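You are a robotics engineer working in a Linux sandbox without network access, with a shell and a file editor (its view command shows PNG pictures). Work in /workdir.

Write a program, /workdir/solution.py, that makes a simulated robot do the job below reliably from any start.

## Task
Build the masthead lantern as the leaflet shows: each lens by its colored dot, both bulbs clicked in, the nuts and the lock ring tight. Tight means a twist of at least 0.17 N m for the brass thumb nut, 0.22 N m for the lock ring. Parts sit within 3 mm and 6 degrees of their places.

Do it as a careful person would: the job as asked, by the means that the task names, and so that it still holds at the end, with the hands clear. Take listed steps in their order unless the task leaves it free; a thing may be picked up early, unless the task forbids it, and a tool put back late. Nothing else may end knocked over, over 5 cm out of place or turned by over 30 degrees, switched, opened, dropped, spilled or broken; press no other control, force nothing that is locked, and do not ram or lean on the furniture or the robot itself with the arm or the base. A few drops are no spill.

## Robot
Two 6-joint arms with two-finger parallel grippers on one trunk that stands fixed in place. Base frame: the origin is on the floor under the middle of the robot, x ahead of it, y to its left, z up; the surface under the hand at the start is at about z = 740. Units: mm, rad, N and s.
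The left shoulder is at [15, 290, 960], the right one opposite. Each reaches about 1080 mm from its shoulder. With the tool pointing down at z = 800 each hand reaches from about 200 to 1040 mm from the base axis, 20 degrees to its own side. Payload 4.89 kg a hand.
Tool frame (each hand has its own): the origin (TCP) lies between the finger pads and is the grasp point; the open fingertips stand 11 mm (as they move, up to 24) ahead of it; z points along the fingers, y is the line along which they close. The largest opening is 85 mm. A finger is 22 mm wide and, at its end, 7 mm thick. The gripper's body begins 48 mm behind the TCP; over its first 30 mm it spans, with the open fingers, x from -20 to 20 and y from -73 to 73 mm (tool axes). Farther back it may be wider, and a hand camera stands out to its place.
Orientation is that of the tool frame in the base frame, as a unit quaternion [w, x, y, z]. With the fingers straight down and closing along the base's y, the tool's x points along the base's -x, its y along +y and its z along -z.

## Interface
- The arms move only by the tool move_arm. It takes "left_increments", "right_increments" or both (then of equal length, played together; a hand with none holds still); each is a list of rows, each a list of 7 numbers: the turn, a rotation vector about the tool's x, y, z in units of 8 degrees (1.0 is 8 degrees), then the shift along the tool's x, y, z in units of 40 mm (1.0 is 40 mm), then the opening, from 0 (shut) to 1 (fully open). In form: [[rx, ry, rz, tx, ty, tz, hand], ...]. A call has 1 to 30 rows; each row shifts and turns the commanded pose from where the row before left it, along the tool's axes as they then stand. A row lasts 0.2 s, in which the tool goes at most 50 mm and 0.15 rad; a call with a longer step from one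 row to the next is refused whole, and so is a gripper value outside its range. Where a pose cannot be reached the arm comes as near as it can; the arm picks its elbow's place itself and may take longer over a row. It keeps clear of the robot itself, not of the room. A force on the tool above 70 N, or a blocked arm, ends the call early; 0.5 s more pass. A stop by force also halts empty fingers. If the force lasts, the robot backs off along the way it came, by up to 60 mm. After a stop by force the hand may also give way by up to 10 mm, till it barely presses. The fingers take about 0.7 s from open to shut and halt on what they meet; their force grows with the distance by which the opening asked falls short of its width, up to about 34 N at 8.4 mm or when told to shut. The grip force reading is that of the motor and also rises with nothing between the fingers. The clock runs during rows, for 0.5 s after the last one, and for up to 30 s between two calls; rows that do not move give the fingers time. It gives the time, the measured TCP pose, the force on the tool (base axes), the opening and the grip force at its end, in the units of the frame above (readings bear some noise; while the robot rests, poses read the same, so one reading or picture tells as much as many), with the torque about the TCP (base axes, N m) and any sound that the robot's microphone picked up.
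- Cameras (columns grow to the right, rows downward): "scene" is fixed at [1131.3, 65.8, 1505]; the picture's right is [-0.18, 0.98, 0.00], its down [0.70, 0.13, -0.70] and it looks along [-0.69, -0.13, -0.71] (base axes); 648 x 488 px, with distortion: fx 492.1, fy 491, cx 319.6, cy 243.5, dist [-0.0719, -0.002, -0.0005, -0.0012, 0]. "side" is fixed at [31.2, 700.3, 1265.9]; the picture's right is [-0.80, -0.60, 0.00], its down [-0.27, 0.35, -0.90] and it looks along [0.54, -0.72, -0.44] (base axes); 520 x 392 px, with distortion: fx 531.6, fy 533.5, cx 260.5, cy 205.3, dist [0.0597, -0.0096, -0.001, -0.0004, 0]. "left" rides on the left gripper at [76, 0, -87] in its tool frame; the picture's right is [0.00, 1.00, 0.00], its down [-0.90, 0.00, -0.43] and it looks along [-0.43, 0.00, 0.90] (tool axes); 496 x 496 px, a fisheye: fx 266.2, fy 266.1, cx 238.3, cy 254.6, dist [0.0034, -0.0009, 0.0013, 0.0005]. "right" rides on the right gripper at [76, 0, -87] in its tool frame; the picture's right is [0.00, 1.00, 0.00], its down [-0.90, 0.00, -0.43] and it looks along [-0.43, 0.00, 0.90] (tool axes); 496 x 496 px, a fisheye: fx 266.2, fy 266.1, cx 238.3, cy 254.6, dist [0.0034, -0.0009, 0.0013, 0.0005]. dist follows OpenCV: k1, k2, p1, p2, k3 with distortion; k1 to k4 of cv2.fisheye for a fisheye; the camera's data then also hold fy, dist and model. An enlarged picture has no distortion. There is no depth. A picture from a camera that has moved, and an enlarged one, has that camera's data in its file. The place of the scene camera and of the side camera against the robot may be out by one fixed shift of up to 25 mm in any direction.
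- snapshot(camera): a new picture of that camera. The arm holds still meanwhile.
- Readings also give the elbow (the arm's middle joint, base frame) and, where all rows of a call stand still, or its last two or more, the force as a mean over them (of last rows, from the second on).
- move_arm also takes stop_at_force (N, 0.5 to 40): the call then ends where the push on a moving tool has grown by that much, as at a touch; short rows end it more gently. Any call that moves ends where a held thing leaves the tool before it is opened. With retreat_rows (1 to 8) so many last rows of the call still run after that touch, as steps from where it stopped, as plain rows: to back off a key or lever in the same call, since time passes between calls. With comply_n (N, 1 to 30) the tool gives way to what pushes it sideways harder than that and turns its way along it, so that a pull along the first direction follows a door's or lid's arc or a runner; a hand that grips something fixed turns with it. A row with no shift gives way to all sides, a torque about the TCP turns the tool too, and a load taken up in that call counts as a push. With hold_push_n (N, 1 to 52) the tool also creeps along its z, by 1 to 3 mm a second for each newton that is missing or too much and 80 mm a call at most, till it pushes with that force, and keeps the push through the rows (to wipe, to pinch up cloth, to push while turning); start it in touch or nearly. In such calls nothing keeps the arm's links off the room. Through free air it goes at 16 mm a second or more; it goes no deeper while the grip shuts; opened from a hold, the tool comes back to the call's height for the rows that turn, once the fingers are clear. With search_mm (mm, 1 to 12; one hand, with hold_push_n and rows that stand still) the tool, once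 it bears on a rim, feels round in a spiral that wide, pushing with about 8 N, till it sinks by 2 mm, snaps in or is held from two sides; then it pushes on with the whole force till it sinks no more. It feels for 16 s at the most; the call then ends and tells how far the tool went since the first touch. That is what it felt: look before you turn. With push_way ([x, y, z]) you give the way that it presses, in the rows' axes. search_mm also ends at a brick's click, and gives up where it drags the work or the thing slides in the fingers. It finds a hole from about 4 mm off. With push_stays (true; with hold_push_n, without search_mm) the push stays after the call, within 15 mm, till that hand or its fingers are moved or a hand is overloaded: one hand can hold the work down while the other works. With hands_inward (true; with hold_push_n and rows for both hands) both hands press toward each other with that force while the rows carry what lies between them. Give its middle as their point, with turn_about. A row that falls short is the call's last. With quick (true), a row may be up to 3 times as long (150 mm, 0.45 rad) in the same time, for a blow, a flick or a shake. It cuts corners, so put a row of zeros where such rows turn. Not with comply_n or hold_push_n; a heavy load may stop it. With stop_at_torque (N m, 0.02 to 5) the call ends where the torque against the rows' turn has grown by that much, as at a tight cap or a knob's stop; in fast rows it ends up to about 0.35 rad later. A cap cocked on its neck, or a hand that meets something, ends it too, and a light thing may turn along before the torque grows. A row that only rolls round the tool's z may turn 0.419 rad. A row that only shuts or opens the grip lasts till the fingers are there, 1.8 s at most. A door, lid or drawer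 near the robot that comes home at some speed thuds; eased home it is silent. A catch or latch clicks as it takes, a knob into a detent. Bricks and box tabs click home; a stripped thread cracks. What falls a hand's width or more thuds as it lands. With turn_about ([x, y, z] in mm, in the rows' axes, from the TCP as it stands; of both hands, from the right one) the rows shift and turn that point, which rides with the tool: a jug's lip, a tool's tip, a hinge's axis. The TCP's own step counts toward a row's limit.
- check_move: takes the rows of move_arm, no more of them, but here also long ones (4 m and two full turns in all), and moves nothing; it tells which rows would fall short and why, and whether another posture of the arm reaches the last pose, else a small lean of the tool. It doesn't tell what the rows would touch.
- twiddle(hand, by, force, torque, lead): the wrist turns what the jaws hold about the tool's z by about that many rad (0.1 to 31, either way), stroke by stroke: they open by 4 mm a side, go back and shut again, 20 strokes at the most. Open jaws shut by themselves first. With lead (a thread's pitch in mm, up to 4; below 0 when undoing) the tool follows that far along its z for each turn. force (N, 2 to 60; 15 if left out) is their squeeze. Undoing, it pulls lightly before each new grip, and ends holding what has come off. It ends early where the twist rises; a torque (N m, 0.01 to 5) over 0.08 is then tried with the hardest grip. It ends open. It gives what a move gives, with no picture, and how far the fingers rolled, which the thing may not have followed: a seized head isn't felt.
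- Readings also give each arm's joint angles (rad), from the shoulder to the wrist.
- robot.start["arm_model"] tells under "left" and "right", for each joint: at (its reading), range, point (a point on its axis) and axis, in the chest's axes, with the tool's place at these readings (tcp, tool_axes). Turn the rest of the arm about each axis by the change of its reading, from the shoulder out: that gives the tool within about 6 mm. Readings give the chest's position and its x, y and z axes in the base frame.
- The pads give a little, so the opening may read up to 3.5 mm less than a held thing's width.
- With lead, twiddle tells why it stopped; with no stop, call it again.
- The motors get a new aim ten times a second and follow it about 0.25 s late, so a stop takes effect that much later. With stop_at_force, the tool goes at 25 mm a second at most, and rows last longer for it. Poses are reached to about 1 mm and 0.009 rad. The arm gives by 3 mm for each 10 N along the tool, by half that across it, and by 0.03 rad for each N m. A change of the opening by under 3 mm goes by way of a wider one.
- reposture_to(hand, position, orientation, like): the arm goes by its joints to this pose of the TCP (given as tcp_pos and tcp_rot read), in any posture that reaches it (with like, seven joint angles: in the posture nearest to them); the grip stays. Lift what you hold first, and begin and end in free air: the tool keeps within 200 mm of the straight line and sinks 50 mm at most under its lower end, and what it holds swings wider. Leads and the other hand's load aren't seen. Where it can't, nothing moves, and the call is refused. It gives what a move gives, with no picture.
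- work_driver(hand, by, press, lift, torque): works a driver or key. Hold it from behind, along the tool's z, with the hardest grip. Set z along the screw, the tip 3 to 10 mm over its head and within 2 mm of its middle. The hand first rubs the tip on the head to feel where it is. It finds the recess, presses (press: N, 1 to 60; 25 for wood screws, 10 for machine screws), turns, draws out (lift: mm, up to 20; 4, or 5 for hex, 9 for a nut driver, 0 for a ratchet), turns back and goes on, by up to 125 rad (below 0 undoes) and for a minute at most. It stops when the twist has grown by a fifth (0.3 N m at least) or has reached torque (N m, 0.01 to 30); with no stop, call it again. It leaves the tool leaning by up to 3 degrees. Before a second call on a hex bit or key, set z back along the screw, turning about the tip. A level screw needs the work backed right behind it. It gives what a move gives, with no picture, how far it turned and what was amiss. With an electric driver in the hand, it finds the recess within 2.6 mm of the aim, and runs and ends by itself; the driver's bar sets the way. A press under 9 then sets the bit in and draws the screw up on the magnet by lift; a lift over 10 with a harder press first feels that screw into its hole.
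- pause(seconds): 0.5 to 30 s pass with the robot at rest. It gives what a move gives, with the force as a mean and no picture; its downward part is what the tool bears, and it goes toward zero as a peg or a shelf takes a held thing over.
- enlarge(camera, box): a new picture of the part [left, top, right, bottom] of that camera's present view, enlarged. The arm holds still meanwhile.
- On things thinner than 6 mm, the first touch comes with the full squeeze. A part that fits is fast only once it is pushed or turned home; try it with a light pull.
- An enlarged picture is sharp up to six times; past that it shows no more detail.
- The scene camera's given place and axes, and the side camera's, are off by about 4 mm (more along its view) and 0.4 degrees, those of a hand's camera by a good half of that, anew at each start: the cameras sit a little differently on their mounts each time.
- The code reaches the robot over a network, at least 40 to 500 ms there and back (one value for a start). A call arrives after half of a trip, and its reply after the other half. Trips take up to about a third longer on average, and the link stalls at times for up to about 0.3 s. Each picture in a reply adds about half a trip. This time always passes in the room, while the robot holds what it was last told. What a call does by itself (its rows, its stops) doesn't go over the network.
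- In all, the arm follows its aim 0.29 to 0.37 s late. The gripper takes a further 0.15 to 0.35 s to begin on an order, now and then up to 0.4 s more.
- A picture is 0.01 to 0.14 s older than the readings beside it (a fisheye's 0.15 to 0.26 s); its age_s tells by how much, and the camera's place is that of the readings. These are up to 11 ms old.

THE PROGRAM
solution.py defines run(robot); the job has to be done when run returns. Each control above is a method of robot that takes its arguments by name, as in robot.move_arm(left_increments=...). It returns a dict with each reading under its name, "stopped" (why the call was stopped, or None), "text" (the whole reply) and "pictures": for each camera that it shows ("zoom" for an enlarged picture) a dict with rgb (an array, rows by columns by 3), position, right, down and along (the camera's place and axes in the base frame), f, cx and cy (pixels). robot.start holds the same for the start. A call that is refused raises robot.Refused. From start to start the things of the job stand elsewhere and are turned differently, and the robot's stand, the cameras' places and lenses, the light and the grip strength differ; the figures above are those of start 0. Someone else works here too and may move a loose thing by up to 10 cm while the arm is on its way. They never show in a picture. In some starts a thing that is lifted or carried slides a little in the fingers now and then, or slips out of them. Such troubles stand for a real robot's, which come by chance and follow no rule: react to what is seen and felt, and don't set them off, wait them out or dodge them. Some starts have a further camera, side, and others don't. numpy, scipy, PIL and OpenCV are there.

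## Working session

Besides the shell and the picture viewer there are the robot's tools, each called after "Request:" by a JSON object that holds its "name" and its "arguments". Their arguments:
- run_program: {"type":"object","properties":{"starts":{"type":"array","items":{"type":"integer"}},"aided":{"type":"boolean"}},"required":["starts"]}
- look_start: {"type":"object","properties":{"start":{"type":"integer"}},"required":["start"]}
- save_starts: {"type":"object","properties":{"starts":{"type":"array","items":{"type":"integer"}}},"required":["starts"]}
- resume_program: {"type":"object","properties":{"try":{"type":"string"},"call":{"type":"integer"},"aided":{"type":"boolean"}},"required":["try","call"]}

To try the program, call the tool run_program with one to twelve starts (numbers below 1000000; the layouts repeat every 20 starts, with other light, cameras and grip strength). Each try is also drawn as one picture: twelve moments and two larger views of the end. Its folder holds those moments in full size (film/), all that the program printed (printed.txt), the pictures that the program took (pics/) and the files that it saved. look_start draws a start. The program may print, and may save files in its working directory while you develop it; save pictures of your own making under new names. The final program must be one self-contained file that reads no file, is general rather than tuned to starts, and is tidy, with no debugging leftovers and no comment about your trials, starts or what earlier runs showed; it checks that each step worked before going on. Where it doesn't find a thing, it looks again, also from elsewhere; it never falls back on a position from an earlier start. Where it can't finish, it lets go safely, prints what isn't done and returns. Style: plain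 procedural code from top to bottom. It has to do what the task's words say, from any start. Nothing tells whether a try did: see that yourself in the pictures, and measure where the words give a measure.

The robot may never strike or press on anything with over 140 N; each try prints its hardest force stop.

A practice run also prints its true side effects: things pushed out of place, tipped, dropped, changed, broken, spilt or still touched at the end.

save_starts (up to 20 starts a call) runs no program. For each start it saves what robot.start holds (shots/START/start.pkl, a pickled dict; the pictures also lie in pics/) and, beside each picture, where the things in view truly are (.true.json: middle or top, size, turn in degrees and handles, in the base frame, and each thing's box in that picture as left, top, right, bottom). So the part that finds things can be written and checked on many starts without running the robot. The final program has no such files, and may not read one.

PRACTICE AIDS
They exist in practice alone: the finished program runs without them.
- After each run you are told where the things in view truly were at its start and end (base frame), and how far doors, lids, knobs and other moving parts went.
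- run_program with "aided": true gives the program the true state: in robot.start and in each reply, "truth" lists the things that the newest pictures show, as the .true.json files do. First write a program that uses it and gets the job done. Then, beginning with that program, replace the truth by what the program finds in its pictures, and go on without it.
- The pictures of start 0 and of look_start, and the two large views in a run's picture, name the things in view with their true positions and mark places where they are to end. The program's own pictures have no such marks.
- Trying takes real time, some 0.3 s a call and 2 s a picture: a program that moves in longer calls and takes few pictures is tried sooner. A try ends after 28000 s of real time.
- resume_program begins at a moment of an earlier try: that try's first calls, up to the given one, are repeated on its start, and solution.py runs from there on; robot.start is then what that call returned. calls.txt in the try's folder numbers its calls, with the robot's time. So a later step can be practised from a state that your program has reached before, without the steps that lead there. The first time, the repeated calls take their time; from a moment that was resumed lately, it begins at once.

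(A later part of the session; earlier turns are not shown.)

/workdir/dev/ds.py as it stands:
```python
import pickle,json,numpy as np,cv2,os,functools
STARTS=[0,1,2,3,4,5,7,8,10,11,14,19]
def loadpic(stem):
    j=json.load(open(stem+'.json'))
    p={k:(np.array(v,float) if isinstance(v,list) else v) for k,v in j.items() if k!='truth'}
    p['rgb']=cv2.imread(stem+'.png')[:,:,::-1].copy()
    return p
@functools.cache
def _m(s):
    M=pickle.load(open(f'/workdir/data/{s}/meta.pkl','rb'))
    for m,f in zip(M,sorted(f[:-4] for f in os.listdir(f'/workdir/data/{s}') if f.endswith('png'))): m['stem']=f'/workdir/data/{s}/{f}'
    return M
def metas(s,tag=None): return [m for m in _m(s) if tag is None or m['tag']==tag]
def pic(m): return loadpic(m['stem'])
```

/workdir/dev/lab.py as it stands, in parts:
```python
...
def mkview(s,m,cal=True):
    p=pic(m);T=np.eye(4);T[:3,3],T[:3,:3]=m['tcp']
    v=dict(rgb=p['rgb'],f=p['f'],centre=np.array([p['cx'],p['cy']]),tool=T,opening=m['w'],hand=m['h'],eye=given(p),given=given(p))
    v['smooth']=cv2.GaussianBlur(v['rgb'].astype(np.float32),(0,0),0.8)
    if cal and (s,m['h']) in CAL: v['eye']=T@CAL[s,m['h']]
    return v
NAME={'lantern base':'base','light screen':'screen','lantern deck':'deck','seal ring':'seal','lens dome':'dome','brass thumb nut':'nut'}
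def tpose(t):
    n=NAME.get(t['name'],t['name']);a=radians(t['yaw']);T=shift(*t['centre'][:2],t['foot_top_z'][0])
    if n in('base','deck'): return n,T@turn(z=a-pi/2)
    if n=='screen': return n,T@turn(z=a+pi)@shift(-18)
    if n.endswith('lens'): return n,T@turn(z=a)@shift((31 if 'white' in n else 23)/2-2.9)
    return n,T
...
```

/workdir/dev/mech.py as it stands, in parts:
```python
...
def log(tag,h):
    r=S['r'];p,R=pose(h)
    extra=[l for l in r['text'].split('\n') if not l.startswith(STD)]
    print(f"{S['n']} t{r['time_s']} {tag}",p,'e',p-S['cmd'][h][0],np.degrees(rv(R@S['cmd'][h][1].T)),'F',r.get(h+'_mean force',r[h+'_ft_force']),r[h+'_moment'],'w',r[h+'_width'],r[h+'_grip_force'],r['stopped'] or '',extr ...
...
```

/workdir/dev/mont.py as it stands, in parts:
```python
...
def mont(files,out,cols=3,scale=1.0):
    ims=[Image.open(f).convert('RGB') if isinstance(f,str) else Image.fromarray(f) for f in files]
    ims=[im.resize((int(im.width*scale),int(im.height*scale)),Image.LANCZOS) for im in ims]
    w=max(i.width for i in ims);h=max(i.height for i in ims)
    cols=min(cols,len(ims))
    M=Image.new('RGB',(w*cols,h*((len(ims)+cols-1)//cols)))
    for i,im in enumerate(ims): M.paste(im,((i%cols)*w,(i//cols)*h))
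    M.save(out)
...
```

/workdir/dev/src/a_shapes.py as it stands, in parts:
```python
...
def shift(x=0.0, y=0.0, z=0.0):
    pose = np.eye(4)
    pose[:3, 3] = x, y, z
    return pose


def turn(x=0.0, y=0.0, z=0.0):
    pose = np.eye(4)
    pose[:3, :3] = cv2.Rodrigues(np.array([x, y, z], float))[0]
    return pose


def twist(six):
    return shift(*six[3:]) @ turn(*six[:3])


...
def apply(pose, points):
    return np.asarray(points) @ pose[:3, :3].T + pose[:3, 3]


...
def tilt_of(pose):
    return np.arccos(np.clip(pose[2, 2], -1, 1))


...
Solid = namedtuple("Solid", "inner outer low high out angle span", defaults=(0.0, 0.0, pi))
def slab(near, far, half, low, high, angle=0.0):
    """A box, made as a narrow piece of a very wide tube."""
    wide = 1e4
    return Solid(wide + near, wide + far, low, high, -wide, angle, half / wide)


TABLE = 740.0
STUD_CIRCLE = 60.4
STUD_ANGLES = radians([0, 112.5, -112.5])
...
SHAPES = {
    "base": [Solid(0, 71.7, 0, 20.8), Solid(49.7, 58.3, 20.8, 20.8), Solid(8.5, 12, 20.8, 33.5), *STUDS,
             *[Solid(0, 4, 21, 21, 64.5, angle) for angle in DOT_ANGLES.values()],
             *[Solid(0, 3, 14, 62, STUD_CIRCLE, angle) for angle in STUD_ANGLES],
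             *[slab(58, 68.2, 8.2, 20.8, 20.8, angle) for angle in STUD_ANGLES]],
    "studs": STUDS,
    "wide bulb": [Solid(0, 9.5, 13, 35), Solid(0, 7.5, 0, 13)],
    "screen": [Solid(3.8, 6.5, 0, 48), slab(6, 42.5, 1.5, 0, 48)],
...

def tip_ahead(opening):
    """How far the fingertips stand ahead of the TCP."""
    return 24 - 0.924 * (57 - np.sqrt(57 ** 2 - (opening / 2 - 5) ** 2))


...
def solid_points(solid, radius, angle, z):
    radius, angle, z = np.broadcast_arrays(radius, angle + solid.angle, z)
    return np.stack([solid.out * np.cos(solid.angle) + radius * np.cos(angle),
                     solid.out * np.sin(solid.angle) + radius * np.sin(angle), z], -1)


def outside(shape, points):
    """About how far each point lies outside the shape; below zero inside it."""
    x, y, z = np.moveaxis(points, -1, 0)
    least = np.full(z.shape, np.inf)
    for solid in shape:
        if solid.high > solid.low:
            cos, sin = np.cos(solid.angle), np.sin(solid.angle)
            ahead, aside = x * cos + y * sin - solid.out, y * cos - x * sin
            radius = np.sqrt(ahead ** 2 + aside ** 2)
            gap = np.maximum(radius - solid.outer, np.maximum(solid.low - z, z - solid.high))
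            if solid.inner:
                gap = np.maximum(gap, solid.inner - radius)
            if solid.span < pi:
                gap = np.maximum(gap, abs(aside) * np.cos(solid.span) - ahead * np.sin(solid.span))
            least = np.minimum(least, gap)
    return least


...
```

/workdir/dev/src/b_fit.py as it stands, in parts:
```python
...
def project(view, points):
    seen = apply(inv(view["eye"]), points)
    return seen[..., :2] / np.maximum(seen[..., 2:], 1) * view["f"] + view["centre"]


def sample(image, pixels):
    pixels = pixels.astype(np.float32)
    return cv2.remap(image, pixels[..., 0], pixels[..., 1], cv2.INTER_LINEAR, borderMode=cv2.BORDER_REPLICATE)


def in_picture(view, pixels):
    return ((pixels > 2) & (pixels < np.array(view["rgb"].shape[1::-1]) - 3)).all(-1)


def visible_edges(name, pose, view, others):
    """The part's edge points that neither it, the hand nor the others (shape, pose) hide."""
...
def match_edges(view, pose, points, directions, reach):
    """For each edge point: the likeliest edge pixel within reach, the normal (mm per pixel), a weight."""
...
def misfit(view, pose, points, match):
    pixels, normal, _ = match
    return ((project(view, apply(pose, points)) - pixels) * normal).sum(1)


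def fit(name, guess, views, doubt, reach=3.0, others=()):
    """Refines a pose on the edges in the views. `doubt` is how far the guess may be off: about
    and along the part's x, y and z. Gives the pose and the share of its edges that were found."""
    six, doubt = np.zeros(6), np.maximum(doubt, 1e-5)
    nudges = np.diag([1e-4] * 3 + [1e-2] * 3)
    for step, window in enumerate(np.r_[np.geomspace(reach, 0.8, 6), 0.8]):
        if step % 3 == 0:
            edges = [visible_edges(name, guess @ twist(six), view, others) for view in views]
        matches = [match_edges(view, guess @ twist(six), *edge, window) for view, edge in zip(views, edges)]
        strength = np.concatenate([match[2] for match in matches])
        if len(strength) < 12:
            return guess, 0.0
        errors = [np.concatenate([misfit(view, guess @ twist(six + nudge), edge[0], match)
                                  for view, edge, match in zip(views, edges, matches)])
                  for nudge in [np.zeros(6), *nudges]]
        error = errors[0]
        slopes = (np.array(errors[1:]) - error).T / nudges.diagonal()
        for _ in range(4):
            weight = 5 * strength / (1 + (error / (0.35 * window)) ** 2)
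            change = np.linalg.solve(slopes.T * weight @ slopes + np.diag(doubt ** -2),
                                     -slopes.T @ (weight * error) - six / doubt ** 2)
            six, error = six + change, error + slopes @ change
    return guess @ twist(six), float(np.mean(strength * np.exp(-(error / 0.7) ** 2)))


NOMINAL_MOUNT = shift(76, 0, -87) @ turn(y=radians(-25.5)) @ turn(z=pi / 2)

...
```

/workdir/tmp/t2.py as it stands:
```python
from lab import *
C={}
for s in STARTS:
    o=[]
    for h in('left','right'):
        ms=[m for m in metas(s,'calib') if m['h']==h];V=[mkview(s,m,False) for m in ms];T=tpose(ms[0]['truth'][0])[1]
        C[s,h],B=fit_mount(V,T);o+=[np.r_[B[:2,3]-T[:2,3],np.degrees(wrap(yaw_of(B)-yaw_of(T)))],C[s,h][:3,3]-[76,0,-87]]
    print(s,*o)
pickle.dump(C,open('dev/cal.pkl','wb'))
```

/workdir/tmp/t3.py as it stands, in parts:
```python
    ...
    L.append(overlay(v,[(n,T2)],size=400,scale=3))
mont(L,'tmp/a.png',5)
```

```bash
cd /workdir && cat > tmp/t5.py <<'EOF'
from lab import *
from collections import defaultdict
R=defaultdict(list)
for s in STARTS:
    for m in metas(s,'calib'):
        v=mkview(s,m);T=tpose(m['truth'][0])[1]
        T,q=fit('base',T,[v],[0,0,.1,5,5,5],2)
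        P,d=visible_edges('base',T,v,());mt=match_edges(v,T,P,d,1.0);dot=P[:,2]==21
        x=least_squares(lambda x:misfit(v,T@twist([0,0,*x]),P,mt)*mt[2]*dot,np.zeros(4),loss='soft_l1',f_scale=.2).x
        R['dz'].append(x[3]);T=T@twist([0,0,*x])
        e=misfit(v,T,P,mt);r=np.hypot(*P[:,:2].T)
        P2=P.copy();P2[:,:2]*=(1+.1/r)[:,None];g=(misfit(v,T,P2,mt)-e)/.1
        for rr,z in((71.7,0),(71.7,20.8),(58.3,20.8),(49.7,20.8),(12,20.8),(12,33.5),(8.5,33.5)):
            k=(abs(r-rr)<.1)&(abs(P[:,2]-z)<.01)&(mt[2]>.5);R[rr,z]+=list(-e[k]/g[k])
for k,a in R.items(): print(k,len(a),np.percentile(a,[10,25,50,75,90]))
EOF
./py tmp/t5.py
```

```text
dz 144 [0.33 0.48 0.73 0.95 1.16]
(71.7, 0) 3983 [-0.99 -0.85 -0.62 -0.16  0.22]
(71.7, 20.8) 41310 [-0.67 -0.6  -0.5  -0.26  0.1 ]
(58.3, 20.8) 27278 [-0.12 -0.03  0.05  0.15  0.23]
(49.7, 20.8) 27561 [-0.27 -0.19 -0.09  0.06  0.33]
(12, 20.8) 3354 [-0.36 -0.16 -0.07  0.04  0.24]
(12, 33.5) 7215 [-0.22 -0.09 -0.02  0.05  0.13]
(8.5, 33.5) 4897 [-0.6  -0.46  0.48  0.56  0.62]
```

```bash
cd /workdir && python3 - <<'EOF'
p='dev/src/a_shapes.py';s=open(p).read()
s=s.replace('Solid(0, 71.7, 0, 20.8)','Solid(0, 71.2, 0, 20.8)').replace('Solid(8.5, 12,','Solid(9, 12,')
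a=s.index('    "wide bulb": [');b=s.index('}\n\n\ndef tip_ahead')
s=s[:a]+'''    "wide bulb": [Solid(0, 9.5, 15.5, 34.3), Solid(0, 7.2, 0.5, 15.5)],
    "screen": [Solid(3.7, 6.5, 0, 48), slab(6, 42.5, 1.5, 0, 48)],
    "red lens": [Solid(51.6, 56.5, 0, 47.6, -54, 0, radians(49))],
    "green lens": [Solid(51.6, 56.5, 0, 47.6, -54, 0, radians(49))],
    "white lens": [Solid(51.6, 56.5, 0, 47.6, -54, 0, radians(60.3))],
    "deck": [Solid(0, 70, 0, 5), Solid(0, 24.2, 5, 29.5), Solid(5.8, 15.2, 29.5, 44.2),
             *[Solid(0, 4, 5, 5, STUD_CIRCLE, angle) for angle in STUD_ANGLES]],
    "nut": [Solid(3.85, 11.2, 0, 16)],
    "slim bulb": [Solid(0, 8, 18.5, 36.5), Solid(0, 5.1, 1, 18.5)],
    "seal": [Solid(16.2, 23.7, 0, 8)],
    "dome": [Solid(0, 19.5, 33, 38.3), Solid(0, 21.1, 4.2, 33), Solid(0, 24, 0, 4.2)],
    "lock ring": [Solid(21.8, 28.9, 20, 22.6), Solid(25.5, 28.9, 0, 20)],
'''+s[b:]
open(p,'w').write(s)
EOF
./py tmp/t2.py > tmp/o1; cat > tmp/t6.py <<'EOF'
from lab import *
from collections import defaultdict
R=defaultdict(list)
for s in STARTS:
    for m in metas(s):
        if m['tag'] in('pick','hover'):
            t=m['truth'][m['i']];n,T=tpose(t)
            if t['tilt']>1 or norm(T[:2,3]-m['tcp'][0][:2])>30: continue
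            v=mkview(s,m);n2=n.replace('green','red')
            for mode,d in((('pick',[0,0,.05,2,2,0]),) if m['tag']=='pick' else (('hz0',[0,0,.05,2,2,0]),('hzf',[0,0,.05,2,2,3]))):
                T2,q=fit(n,T,[v],d,2);R[n2,mode].append(np.r_[v['tool'][:3,:3].T@(T2[:3,3]-T[:3,3]),q])
for k in sorted(R): a=np.array(R[k]);print(k,len(a),a.mean(0),a.std(0),a[:,3].min().round(2))
EOF
./py tmp/t6.py
```

```text
('deck', 'hz0') 12 [-0.24  0.02 -0.    0.81] [0.25 0.17 0.   0.08] 0.62
('deck', 'hzf') 12 [-0.24  0.02 -0.39  0.87] [0.25 0.17 0.45 0.02] 0.84
('deck', 'pick') 13 [ 0.27 -0.16 -0.    0.81] [0.37 0.25 0.   0.03] 0.76
('dome', 'hz0') 12 [-0.2   0.22  0.    0.67] [0.32 0.36 0.   0.08] 0.5
('dome', 'hzf') 12 [-0.66  0.22  1.21  0.71] [0.37 0.36 0.51 0.08] 0.56
('dome', 'pick') 12 [-0.32  0.13  0.    0.69] [0.27 0.43 0.   0.06] 0.55
('lock ring', 'hz0') 12 [-0.25  0.08 -0.    0.78] [0.33 0.31 0.   0.03] 0.73
('lock ring', 'hzf') 12 [-0.47  0.08  0.45  0.79] [0.45 0.32 0.52 0.03] 0.74
('lock ring', 'pick') 12 [-0.21 -0.14  0.    0.85] [0.28 0.37 0.   0.02] 0.83
('nut', 'hz0') 36 [-0.14 -0.02  0.    0.65] [0.47 0.39 0.   0.04] 0.58
('nut', 'hzf') 36 [-1.26  0.02  1.44  0.68] [0.59 0.4  0.75 0.04] 0.57
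('nut', 'pick') 38 [-0.07  0.09 -0.    0.78] [0.38 0.35 0.   0.03] 0.73
('red lens', 'hz0') 24 [ 0.24  0.08 -0.    0.77] [0.53 0.44 0.   0.07] 0.64
('red lens', 'hzf') 24 [-0.11  0.05  1.74  0.8 ] [0.57 0.55 1.47 0.06] 0.64
('red lens', 'pick') 24 [0.53 0.02 0.   0.87] [0.34 0.62 0.   0.04] 0.77
('screen', 'hz0') 27 [-0.33  0.09 -0.    0.94] [0.37 0.39 0.   0.05] 0.8
('screen', 'hzf') 27 [-0.81  0.09  1.53  0.94] [0.37 0.4  0.76 0.05] 0.85
('screen', 'pick') 36 [0.14 0.2  0.   0.93] [0.3  0.36 0.   0.03] 0.85
('seal', 'hz0') 12 [0.18 0.13 0.   0.77] [0.38 0.41 0.   0.03] 0.69
('seal', 'hzf') 12 [-0.35  0.13  1.05  0.8 ] [0.45 0.41 0.49 0.02] 0.76
('seal', 'pick') 13 [-0.04 -0.14  0.    0.87] [0.38 0.35 0.   0.02] 0.83
('slim bulb', 'hz0') 12 [0.75 0.12 0.   0.76] [0.35 0.25 0.   0.03] 0.71
('slim bulb', 'hzf') 12 [0.37 0.12 0.54 0.77] [0.42 0.25 0.45 0.04] 0.7
('slim bulb', 'pick') 12 [ 0.29  0.16 -0.    0.88] [0.18 0.43 0.   0.02] 0.85
('white lens', 'hz0') 12 [0.09 0.05 0.   0.77] [0.37 0.66 0.   0.08] 0.66
('white lens', 'hzf') 12 [-0.04  0.02  1.63  0.79] [0.54 0.86 2.27 0.07] 0.67
('white lens', 'pick') 13 [ 0.43  0.04 -0.    0.95] [0.28 0.7  0.   0.03] 0.89
('wide bulb', 'hz0') 11 [0.18 0.08 0.   0.73] [0.34 0.27 0.   0.04] 0.64
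('wide bulb', 'hzf') 11 [-0.78  0.06  1.6   0.78] [0.37 0.26 0.38 0.03] 0.7
('wide bulb', 'pick') 12 [0.16 0.03 0.   0.89] [0.31 0.4  0.   0.02] 0.84
```

```bash
cd /workdir && cat > tmp/t7.py <<'EOF'
from lab import *
from collections import defaultdict
def sil(n,T,v):
    mask=np.zeros(v['rgb'].shape[:2],np.uint8)
    for so in SHAPES[n]:
        a=np.linspace(-so.span,so.span,25)
        u=project(v,apply(T,solid_points(so,np.array([so.inner,so.outer])[:,None],a[:,None,None],np.array([so.low,so.high])))).reshape(25,4,2)
        for i in range(24): cv2.fillConvexPoly(mask,cv2.convexHull(np.round(u[i:i+2].reshape(-1,2)).astype(np.int32)),1)
    return mask
R=defaultdict(list);W=[]
for s in STARTS:
    for m in metas(s):
        if m['tag'] not in('pick','survey'): continue
        v=mkview(s,m);L=np.log(v['smooth']+4);F=np.stack([L[...,0]-L[...,1],L[...,1]-L[...,2],L[...,1]],-1)
        k=(F[...,0]>.05)&(F[...,0]<.5)&(F[...,1]>.25)&(F[...,1]<.8);ref=np.median(F[k],0);W.append(ref);F-=ref
        allm=np.zeros(k.shape,np.uint8)
        for t in m['truth']:
            n,T=tpose(t)
            if t['tilt']>3 or not in_picture(v,project(v,T[:3,3])): continue
            mk=sil(n,T,v);allm|=mk
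            if m['tag']=='pick': mk[300:]=0
            x=F[cv2.erode(mk,np.ones((3,3)))>0]
            if len(x): R[n].append(x[np.random.randint(0,len(x),300)])
        if m['tag']=='survey':
            P=np.random.uniform([340,-250,740],[640,650,740],(6000,3));u=project(v,P);u=u[in_picture(v,u)].astype(int)
            u=u[cv2.dilate(allm,np.ones((5,5)))[u[:,1],u[:,0]]==0];R['wood'].append(F[u[:,1],u[:,0]])
W=np.array(W);print(W.min(0),W.max(0))
L=[]
for n,a in R.items():
    a=np.vstack(a);o=[]
    for j,rg in((0,(-1.6,1.6)),(2,(-2,1.2))):
        H=np.histogram2d(a[:,j],a[:,1],[160,160],[rg,(-1.2,2)])[0][::-1]
        im=cv2.applyColorMap((np.log1p(H)/np.log1p(H.max())*255).astype(np.uint8),cv2.COLORMAP_INFERNO)[...,::-1].copy()
        for g in np.arange(-2,2,.5):
            c=(0,160,160) if g==0 else (0,70,70);x=int((g+1.2)*50);y=int((rg[1]-g)*50)
            if 0<=x<160: im[::3,x]=c
            if 0<=y<160: im[y,::3]=c
        o.append(im)
    im=np.hstack(o);cv2.putText(im,n,(3,12),0,.45,(255,255,255));im[:,-1]=255;im[-1]=255;L.append(im)
mont(L,'tmp/a.png',4,1.3)
EOF
./py tmp/t7.py
```

```text
[0.15 0.32 4.14] [0.34 0.48 4.93]
```

View /workdir/tmp/a.png

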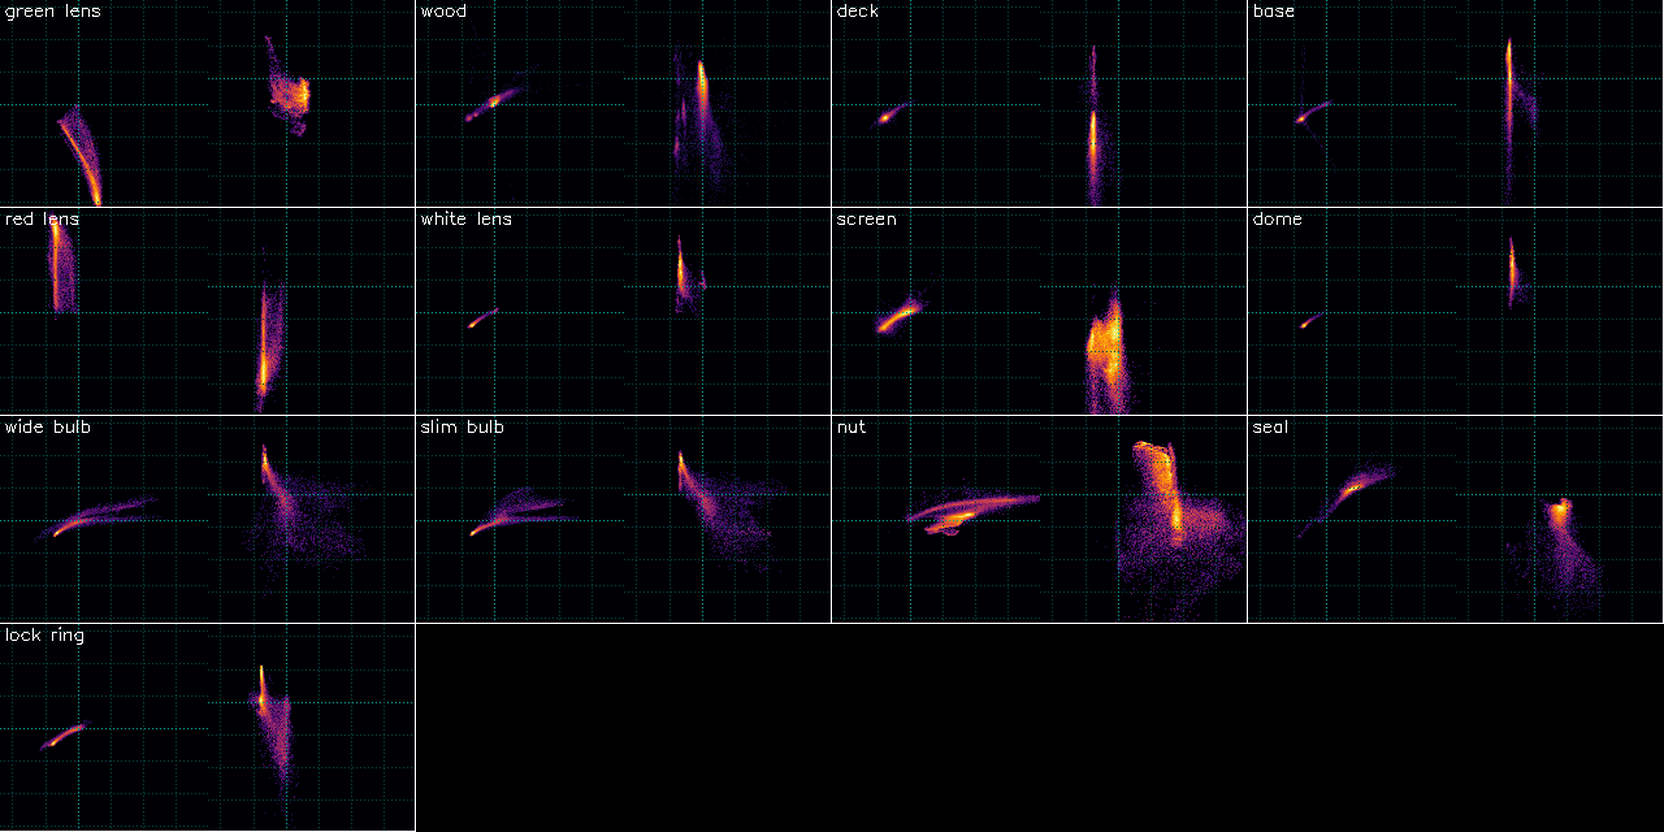

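```bash
cd /workdir && ls dev/src && python3 - <<'EOF'
p='dev/src/b_fit.py';s=open(p).read()
a=s.index('def fit(name');b=s.index('NOMINAL_MOUNT =')
s=s[:a]+'''def fit(name, guess, views, doubt, reach=3.0, others=(), about=None):
    """Refines a pose on the edges in the views; gives it and the share of its edges that show.

    `doubt` is how far the guess may be off, about and along the axes of `about` (if left out,
    the room's axes at the part's middle).
    """
    about = shift(*middle_of(name, guess)) if about is None else about
    within = inv(about) @ guess
    six, doubt = np.zeros(6), np.maximum(doubt, 1e-5)
    nudges = np.diag([1e-4] * 3 + [1e-2] * 3)
    for step, window in enumerate(np.r_[np.geomspace(reach, 0.8, 6), 0.8]):
        poses = [about @ twist(six + nudge) @ within for nudge in [0, *nudges]]
        if step % 4 == 0:
            edges = [visible_edges(name, poses[0], view, others) for view in views]
        matches = [match_edges(view, poses[0], *edge, window) for view, edge in zip(views, edges)]
        strength = np.concatenate([match[2] for match in matches])
        if len(strength) < 12:
            return guess, 0.0
        error, *nudged = [np.concatenate([misfit(view, pose, edge[0], match)
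                                          for view, edge, match in zip(views, edges, matches)]) for pose in poses]
        slopes = (nudged - error).T / nudges.diagonal()
        for _ in range(4):
            weight = 5 * strength / (1 + (error / (0.35 * window)) ** 2)
            change = np.linalg.solve(slopes.T * weight @ slopes + np.diag(doubt ** -2),
                                     -slopes.T @ (weight * error) - six / doubt ** 2)
            six, error = six + change, error + slopes @ change
    return about @ twist(six) @ within, float(np.mean(strength * np.exp(-(error / 0.7) ** 2)))


'''+s[b:]
open(p,'w').write(s)
p='dev/src/a_shapes.py';s=open(p).read()
s=s.replace('''def outside(shape, points):''','''def cross_sections(solid):
    """The four corners of the solid's cross-section at steps along its span."""
    angles = np.linspace(-solid.span, solid.span, int(solid.span / 0.15) + 2)
    radii, heights = np.array([solid.inner, solid.outer] * 2), np.repeat([solid.low, solid.high], 2)
    return solid_points(solid, radii, angles[:, None], heights)


CORNERS = {name: np.vstack([cross_sections(solid).reshape(-1, 3) for solid in shape])
           for name, shape in SHAPES.items()}


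def middle_of(name, pose):
    return apply(pose, (CORNERS[name].min(0) + CORNERS[name].max(0)) / 2)


def radius_of(name):
    return norm(CORNERS[name] - middle_of(name, shift()), axis=1).max()


def heights_of(name, pose):
    """The heights of the part's lowest and highest point."""
    heights = apply(pose, CORNERS[name])[:, 2]
    return heights.min(), heights.max()


def outside(shape, points):''')
open(p,'w').write(s)
EOF
cat > dev/src/c_find.py <<'EOF'
# ---------------------------------------------------------------- finding parts by colour and outline

COLOUR = {"base": "pale", "wide bulb": "bulb", "screen": "dark", "red lens": "red", "green lens": "green",
          "white lens": "pale", "deck": "dark", "nut": "brass", "slim bulb": "bulb", "seal": "orange",
          "dome": "pale", "lock ring": "pale"}


def ramp(value, zero, one):
    return np.clip((value - zero) / (one - zero), 0, 1)


def colours(view):
    """How well each pixel matches each colour, judged against the table's wood in the same picture."""
    if "colours" not in view:
        red, green, blue = np.moveaxis(np.log(view["smooth"] + 4), 2, 0)
        tones = np.stack([red - green, green - blue, green], -1)
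        woody = (abs(tones[..., 0] - 0.26) < 0.2) & (abs(tones[..., 1] - 0.47) < 0.25) & (green > 3.5)
        wood = np.median(tones[woody], 0) if woody.any() else np.float32([0.25, 0.4, 4.6])
        ruddy, yellow, light = np.moveaxis(tones - wood, 2, 0)
        grey = ramp(yellow, -0.12, -0.25) * ramp(abs(ruddy - 0.55 * yellow), 0.25, 0.12)
        pale = grey * ramp(light, -0.65, -0.35)
        brass = ramp(yellow, 0.2, 0.4) * ramp(ruddy - 0.35 * yellow, 0.05, -0.1) * ramp(ruddy, -0.45, -0.3)
        dark = ramp(light - 0.35 * grey, -0.4, -0.85) * ramp(abs(ruddy), 0.55, 0.4) * ramp(yellow, 0.4, 0.15)
        view["colours"] = {
            "wood": ramp(np.hypot(ruddy, yellow), 0.22, 0.14) * ramp(light, -0.6, -0.4),
            "red": ramp(ruddy, 0.1, 0.35) * ramp(yellow, 0.1, -0.05),
            "green": ramp(ruddy, -0.25, -0.4) * ramp(ruddy - 0.55 * yellow, -0.1, -0.25),
            "orange": ramp(ruddy, 0.28, 0.42) * ramp(yellow, 0.05, 0.2) * ramp(ruddy - 0.5 * yellow, 0, 0.12),
            "pale": pale, "brass": brass, "bulb": np.maximum(pale, 0.7 * brass), "dark": dark}
    return view["colours"]


def from_above(view, image, centre, half, height=TABLE):
    """The image laid on a level plane, at a pixel a mm: rows along x, columns along y."""
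    steps = np.arange(-half, half + 1)
    x, y = np.meshgrid(centre[0] + steps, centre[1] + steps, indexing="ij")
    pixels = project(view, np.stack([x, y, np.full(x.shape, height)], -1))
    return sample(image, pixels) * in_picture(view, pixels)


def resting_poses(name):
    """For each way in which the part can rest (standing first): its poses, turned all round."""
    ways = [shift()]
    if name == "screen":
        ways += [turn(y=0.12) @ turn(x=pi / 2)]
    elif name.endswith("lens"):
        ways += [turn(y=pi / 2), turn(y=-pi / 2)]
    elif name not in ("base", "deck", "seal"):
        ways += [turn(y=pi / 2)]
    rests = []
    for way in ways:
        is_round = way is ways[0] and name != "screen" and not name.endswith("lens")
        way = shift(*-middle_of(name, way)[:2], -heights_of(name, way)[0]) @ way
        rests.append([turn(z=yaw) @ way for yaw in np.arange(1 if is_round else 32) * pi / 16])
    return rests


def silhouette(name, pose, eye, centre, half, height):
    """What the part covers of a level plane as seen from the eye, drawn as from_above does."""
    drawing = np.zeros((2 * half + 1, 2 * half + 1), np.uint8)
    for solid in SHAPES[name][:1 if name in ("base", "lock ring") else None]:
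        rays = apply(pose, cross_sections(solid)) - eye
        spots = eye[:2] + rays[..., :2] * (height - eye[2]) / rays[..., 2:] - centre + half
        spots = np.round(16 * spots[..., ::-1]).astype(np.int32)
        for piece in [spots[i:i + 2] for i in range(len(spots) - 1)] if solid.inner else [spots]:
            cv2.fillConvexPoly(drawing, cv2.convexHull(piece.reshape(-1, 2)), 1, shift=4)
    return drawing


def match_outline(name, view, poses, centre, slack, ground=TABLE):
    """The best of these resting poses within `slack` of the centre, and how well it matches (up to 1)."""
    half, height = int(1.25 * radius_of(name)) + 6, ground + middle_of(name, poses[0])[2]
    patch = from_above(view, colours(view)[COLOUR[name]], centre, half + slack, height)
    best = -1, None
    for pose in poses:
        pose = shift(*centre, ground) @ pose
        body = silhouette(name, pose, view["eye"][:3, 3], centre, half, height)
        fringe = cv2.dilate(body, cv2.getStructuringElement(cv2.MORPH_ELLIPSE, (7, 7))) - body
        template = (body / max(body.sum(), 1) - fringe / max(fringe.sum(), 1)).astype(np.float32)
        _, score, _, (column, row) = cv2.minMaxLoc(cv2.matchTemplate(patch, template, cv2.TM_CCORR))
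        if score > best[0]:
            best = score, shift(row - slack, column - slack) @ pose
    return best


def sightings(name, view):
    """Places in a view where the part may be, as (score, pose)."""
    wood = colours(view)["wood"]
    table = np.zeros(wood.shape, np.float32)
    plain = cv2.findNonZero(cv2.erode(np.uint8(wood > 0.9), np.ones((7, 7))))
    if plain is None:
        return []
    cv2.fillConvexPoly(table, cv2.convexHull(plain), 1)
    half, size = int(1.3 * view["radius"]), int(1.5 * radius_of(name))
    colour = from_above(view, colours(view)[COLOUR[name]] * table, view["aim"], half, TABLE + 15)
    crowd = cv2.blur(colour, (size, size)) - 1.5 * cv2.blur(colour, (2 * size + 20, 2 * size + 20))
    found = []
    for _ in range(10):
        _, peak, _, (column, row) = cv2.minMaxLoc(crowd)
        if peak < 0.02:
            break
        cv2.circle(crowd, (column, row), int(0.7 * size) + 5, 0, -1)
        centre = view["aim"][:2] + [row - half, column - half]
        found.append(max((match_outline(name, view, poses, centre, size // 2 + 6) for poses in resting_poses(name)),
                         key=lambda match: match[0]))
    return found


def likeliest(name, found):
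    """The sightings worth a closer look, best first, one for each place."""
    kept = []
    for score, pose in sorted(found, key=lambda match: -match[0]):
        if score > 0.25 and all(norm(middle_of(name, pose) - middle_of(name, other)) > 22 for _, other in kept):
            kept.append((score, pose))
    return kept


EOF
python3 - <<'EOF'
p='/workdir/dev/lab.py';s=open(p).read()
s=s.replace("    return v\nNAME","    if m['tag']=='survey': v['aim']=np.r_[T[0,3]-76,T[1,3],740];v['radius']=210\n    return v\nNAME")
open(p,'w').write(s)
EOF
cat > tmp/t8.py <<'EOF'
from lab import *
import time
for s in map(int,sys.argv[1:]):
    ms=metas(s,'survey');V=[mkview(s,m,False) for m in ms];o=[];t0=time.time()
    for n in COLOUR:
        tr=[t for t in ms[0]['truth'] if tpose(t)[0]==n]
        K=likeliest(n,[x for v in V for x in sightings(n,v)])
        o.append(n[:4]+n[-1]+' '+' '.join(('' if min(norm(middle_of(n,T)[:2]-t['centre'][:2]) for t in tr)<16 else 'x')+'%d'%(q*100)+('L' if tilt_of(T)>1 else '') for q,T in K[:len(tr)+1]))
    print(s,'|'.join(o),'%.0fs'%(time.time()-t0))
EOF
(./py tmp/t8.py 0 1 2 3 4 5 > tmp/o1 & ./py tmp/t8.py 7 8 10 11 14 19 > tmp/o2; wait); cat tmp/o1 tmp/o2
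```

```text
a_shapes.py
b_fit.py
0 basee 75 x40|wideb 81 x65L|scren 70 x68 67 66|red s 77|grees 84 x59|whits 80 x54L|deckk 79 x39|nutt 83 81 67|slimb x76 x61L|seall 83|domee 92 x52L|lockg 87 x47L 32s
1 basee 69 x42|wideb 74 x63L|scren 81 77 66 x54|red s 81 x26|grees 71|whits 78 x58L|deckk 82 x41|nutt 83 83L 75L|slimb x79 65|seall 85|domee 93 x53L|lockg 85 x48L 33s
2 basee 80 x45|wideb 74 x64L|scren 76 69 61 x58|red s 81 x50L|grees 75|whits 78 x55L|deckk 85 x46|nutt 83 83 81L|slimb x80 x61L|seall 63|domee 90 x55L|lockg 87 x61L 33s
3 basee 77 x44|wideb 79 x69L|scren 72 67 56 x52|red s 83 x27|grees 84 x48|whits 77 x55L|deckk 85 x37|nutt 84 71L 55|slimb x77 63|seall 83|domee 92 x52L|lockg 86 x44L 31s
4 basee 73 x45|wideb x64L 60|scren 77 74 62L x59|red s 70|grees 89|whits 77 x50L|deckk 66 x46|nutt 83 83 83L|slimb x68 68|seall 85|domee 92 x55L|lockg 84 x54L 32s
5 basee 75 x43|wideb 65 x62L|scren 78 73 71L 63|red s 85 x30|grees 82|whits 81 x54L|deckk 74 x46|nutt 83L 81L 63|slimb 76 x71|seall 85|domee 92 x52L|lockg 83 x49L 32s
7 basee 81 x45|wideb x70L 65|scren 77 66 x60L x54L|red s 81|grees 74|whits 80 x55L|deckk 89 x47|nutt 82L 80 63|slimb 77 x73|seall 84|domee 91 x58L|lockg 84 x51L 34s
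8 basee 80 x39|wideb 72 x66L|scren 75 72 61 x53L|red s 75|grees 89|whits 83 x50L|deckk 80 x25|nutt 83L 79 71|slimb x78 x65L|seall 86|domee 92 x52L|lockg 87 x51L 32s
10 basee 86 x46|wideb 86 x75L|scren 81 x60L 60 x55|red s 78 x32|grees 81|whits 77 x53L|deckk 87 x54|nutt 81 80L 77|slimb x72 x71L|seall 82|domee 93 x52L|lockg 83 x51L 32s
11 basee 82 x43|wideb x69 x67|scren x70 68 x64 x53|red s 84 x25|grees 79|whits 82 x69L|deckk 77 x33|nutt 83 83 82L x42L|slimb x70 58|seall 80|domee 93 x52L|lockg 86 x54L 29s
14 basee 61 x36|wideb 67 x60L|scren 74 54 x51L 49|red s 87|grees 81|whits 82 x55L|deckk 79|nutt 83 82L 82L|slimb x77 x61L|seall 85|domee 92 x56L|lockg 84 x52L 30s
19 basee 71 x38|wideb 60 x60L|scren 83 79 74L 68L|red s 89 x31|grees 62 x43|whits 80 x59L|deckk 84 x44|nutt 84L 82L 75|slimb x69L x66L|seall 87|domee 88 x50L|lockg 83 x57L 34s
```

```bash
cd /workdir && cat > tmp/t9.py <<'EOF'
from lab import *
L=[]
for s in (11,19,10):
    ms=metas(s,'survey');V=[mkview(s,m) for m in ms]
    for n in ('wide bulb','screen'):
        tr=[t for t in ms[0]['truth'] if tpose(t)[0]==n]
        A=[(x,v) for v in V for x in sightings(n,v)]
        for q,T in likeliest(n,[a[0] for a in A])[:9]:
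            v=[v for x,v in A if x[1] is T][0]
            T2,e=fit(n,T,[v],[0,0,.15,3,3,0],3)
            ok=min(norm(middle_of(n,T)[:2]-t['centre'][:2]) for t in tr)<16
            u=project(v,middle_of(n,T));im=cv2.resize(cv2.getRectSubPix(v['rgb'],(80,80),tuple(map(float,u))),(200,200),interpolation=cv2.INTER_CUBIC)
            cv2.putText(im,'%s %d %d %s'%(ok,q*100,e*100,'L'*int(tilt_of(T)>1)),(3,15),0,.55,(255,255,255),1);L.append(im)
        while len(L)%9: L.append(L[-1]*0)
mont(L,'tmp/a.png',9)
EOF
./py tmp/t9.py
```

```text
(no output)
```

View /workdir/tmp/a.png

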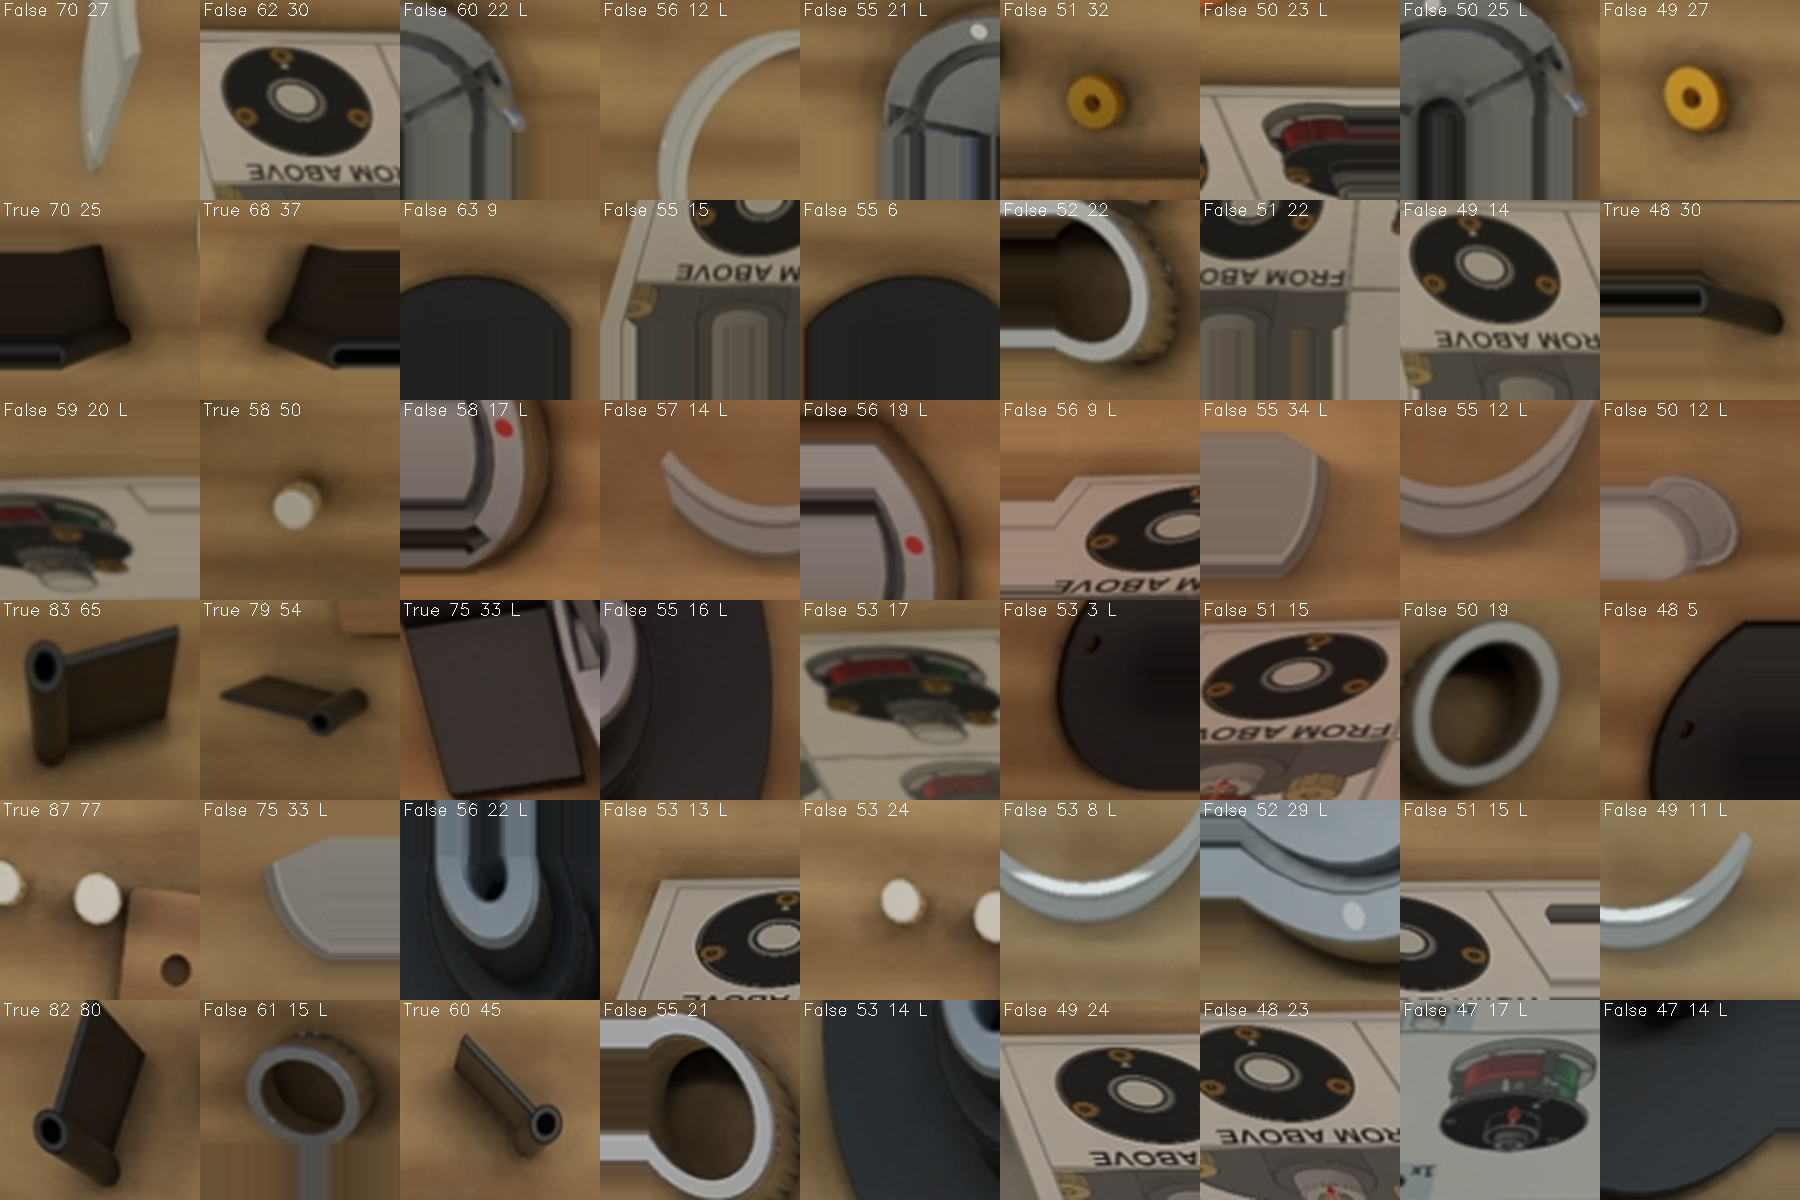

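```bash
cd /workdir && cat > tmp/t10.py <<'EOF'
from lab import *
L=[]
for s,i in ((11,10),(19,None),(4,None),(14,None)):
    for m in metas(s,'pick'):
        t=m['truth'][m['i']]
        if t['tilt']>10:
            v=mkview(s,m);c=colours(v);print(s,t)
            L.append((v['rgb'],np.uint8(255*np.stack([c['bulb' if i else 'dark'],c['wood']*.4,c['pale']],-1))))
for m in metas(11,'survey'):
    v=mkview(11,m);u=project(v,np.array(m['truth'][10]['centre']));c=colours(v)
    if in_picture(v,u) and len(L)<7:
        L.append([cv2.resize(cv2.getRectSubPix(x,(100,100),tuple(map(float,u))),(496,496),interpolation=cv2.INTER_CUBIC) for x in(v['rgb'],np.uint8(255*np.stack([c['bulb'],c['wood']*.4,c['pale']],-1)))])
mont([a for a,b in L]+[b for a,b in L],'tmp/a.png',len(L),.58)
EOF
./py tmp/t10.py
```

```text
11 {'name': 'wide bulb', 'centre': [601.0, -230.0, 749.0], 'size': [19.0, 19.0, 35.0], 'yaw': -104.0, 'tilt': 90, 'foot_top_z': [736.0, 762.0]}
19 {'name': 'light screen', 'centre': [450.0, -144.0, 758.0], 'size': [49.0, 13.0, 48.0], 'yaw': -33.0, 'tilt': 90, 'foot_top_z': [749.0, 767.0]}
19 {'name': 'light screen', 'centre': [478.0, 123.0, 744.0], 'size': [49.0, 13.0, 48.0], 'yaw': -174.0, 'tilt': 90, 'foot_top_z': [735.0, 754.0]}
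4 {'name': 'light screen', 'centre': [425.0, -168.0, 751.0], 'size': [49.0, 13.0, 48.0], 'yaw': -154.0, 'tilt': 90, 'foot_top_z': [738.0, 763.0]}
14 {'name': 'light screen', 'centre': [756.0, 254.0, 744.0], 'size': [49.0, 13.0, 48.0], 'yaw': -179.0, 'tilt': 90, 'foot_top_z': [735.0, 754.0]}
```

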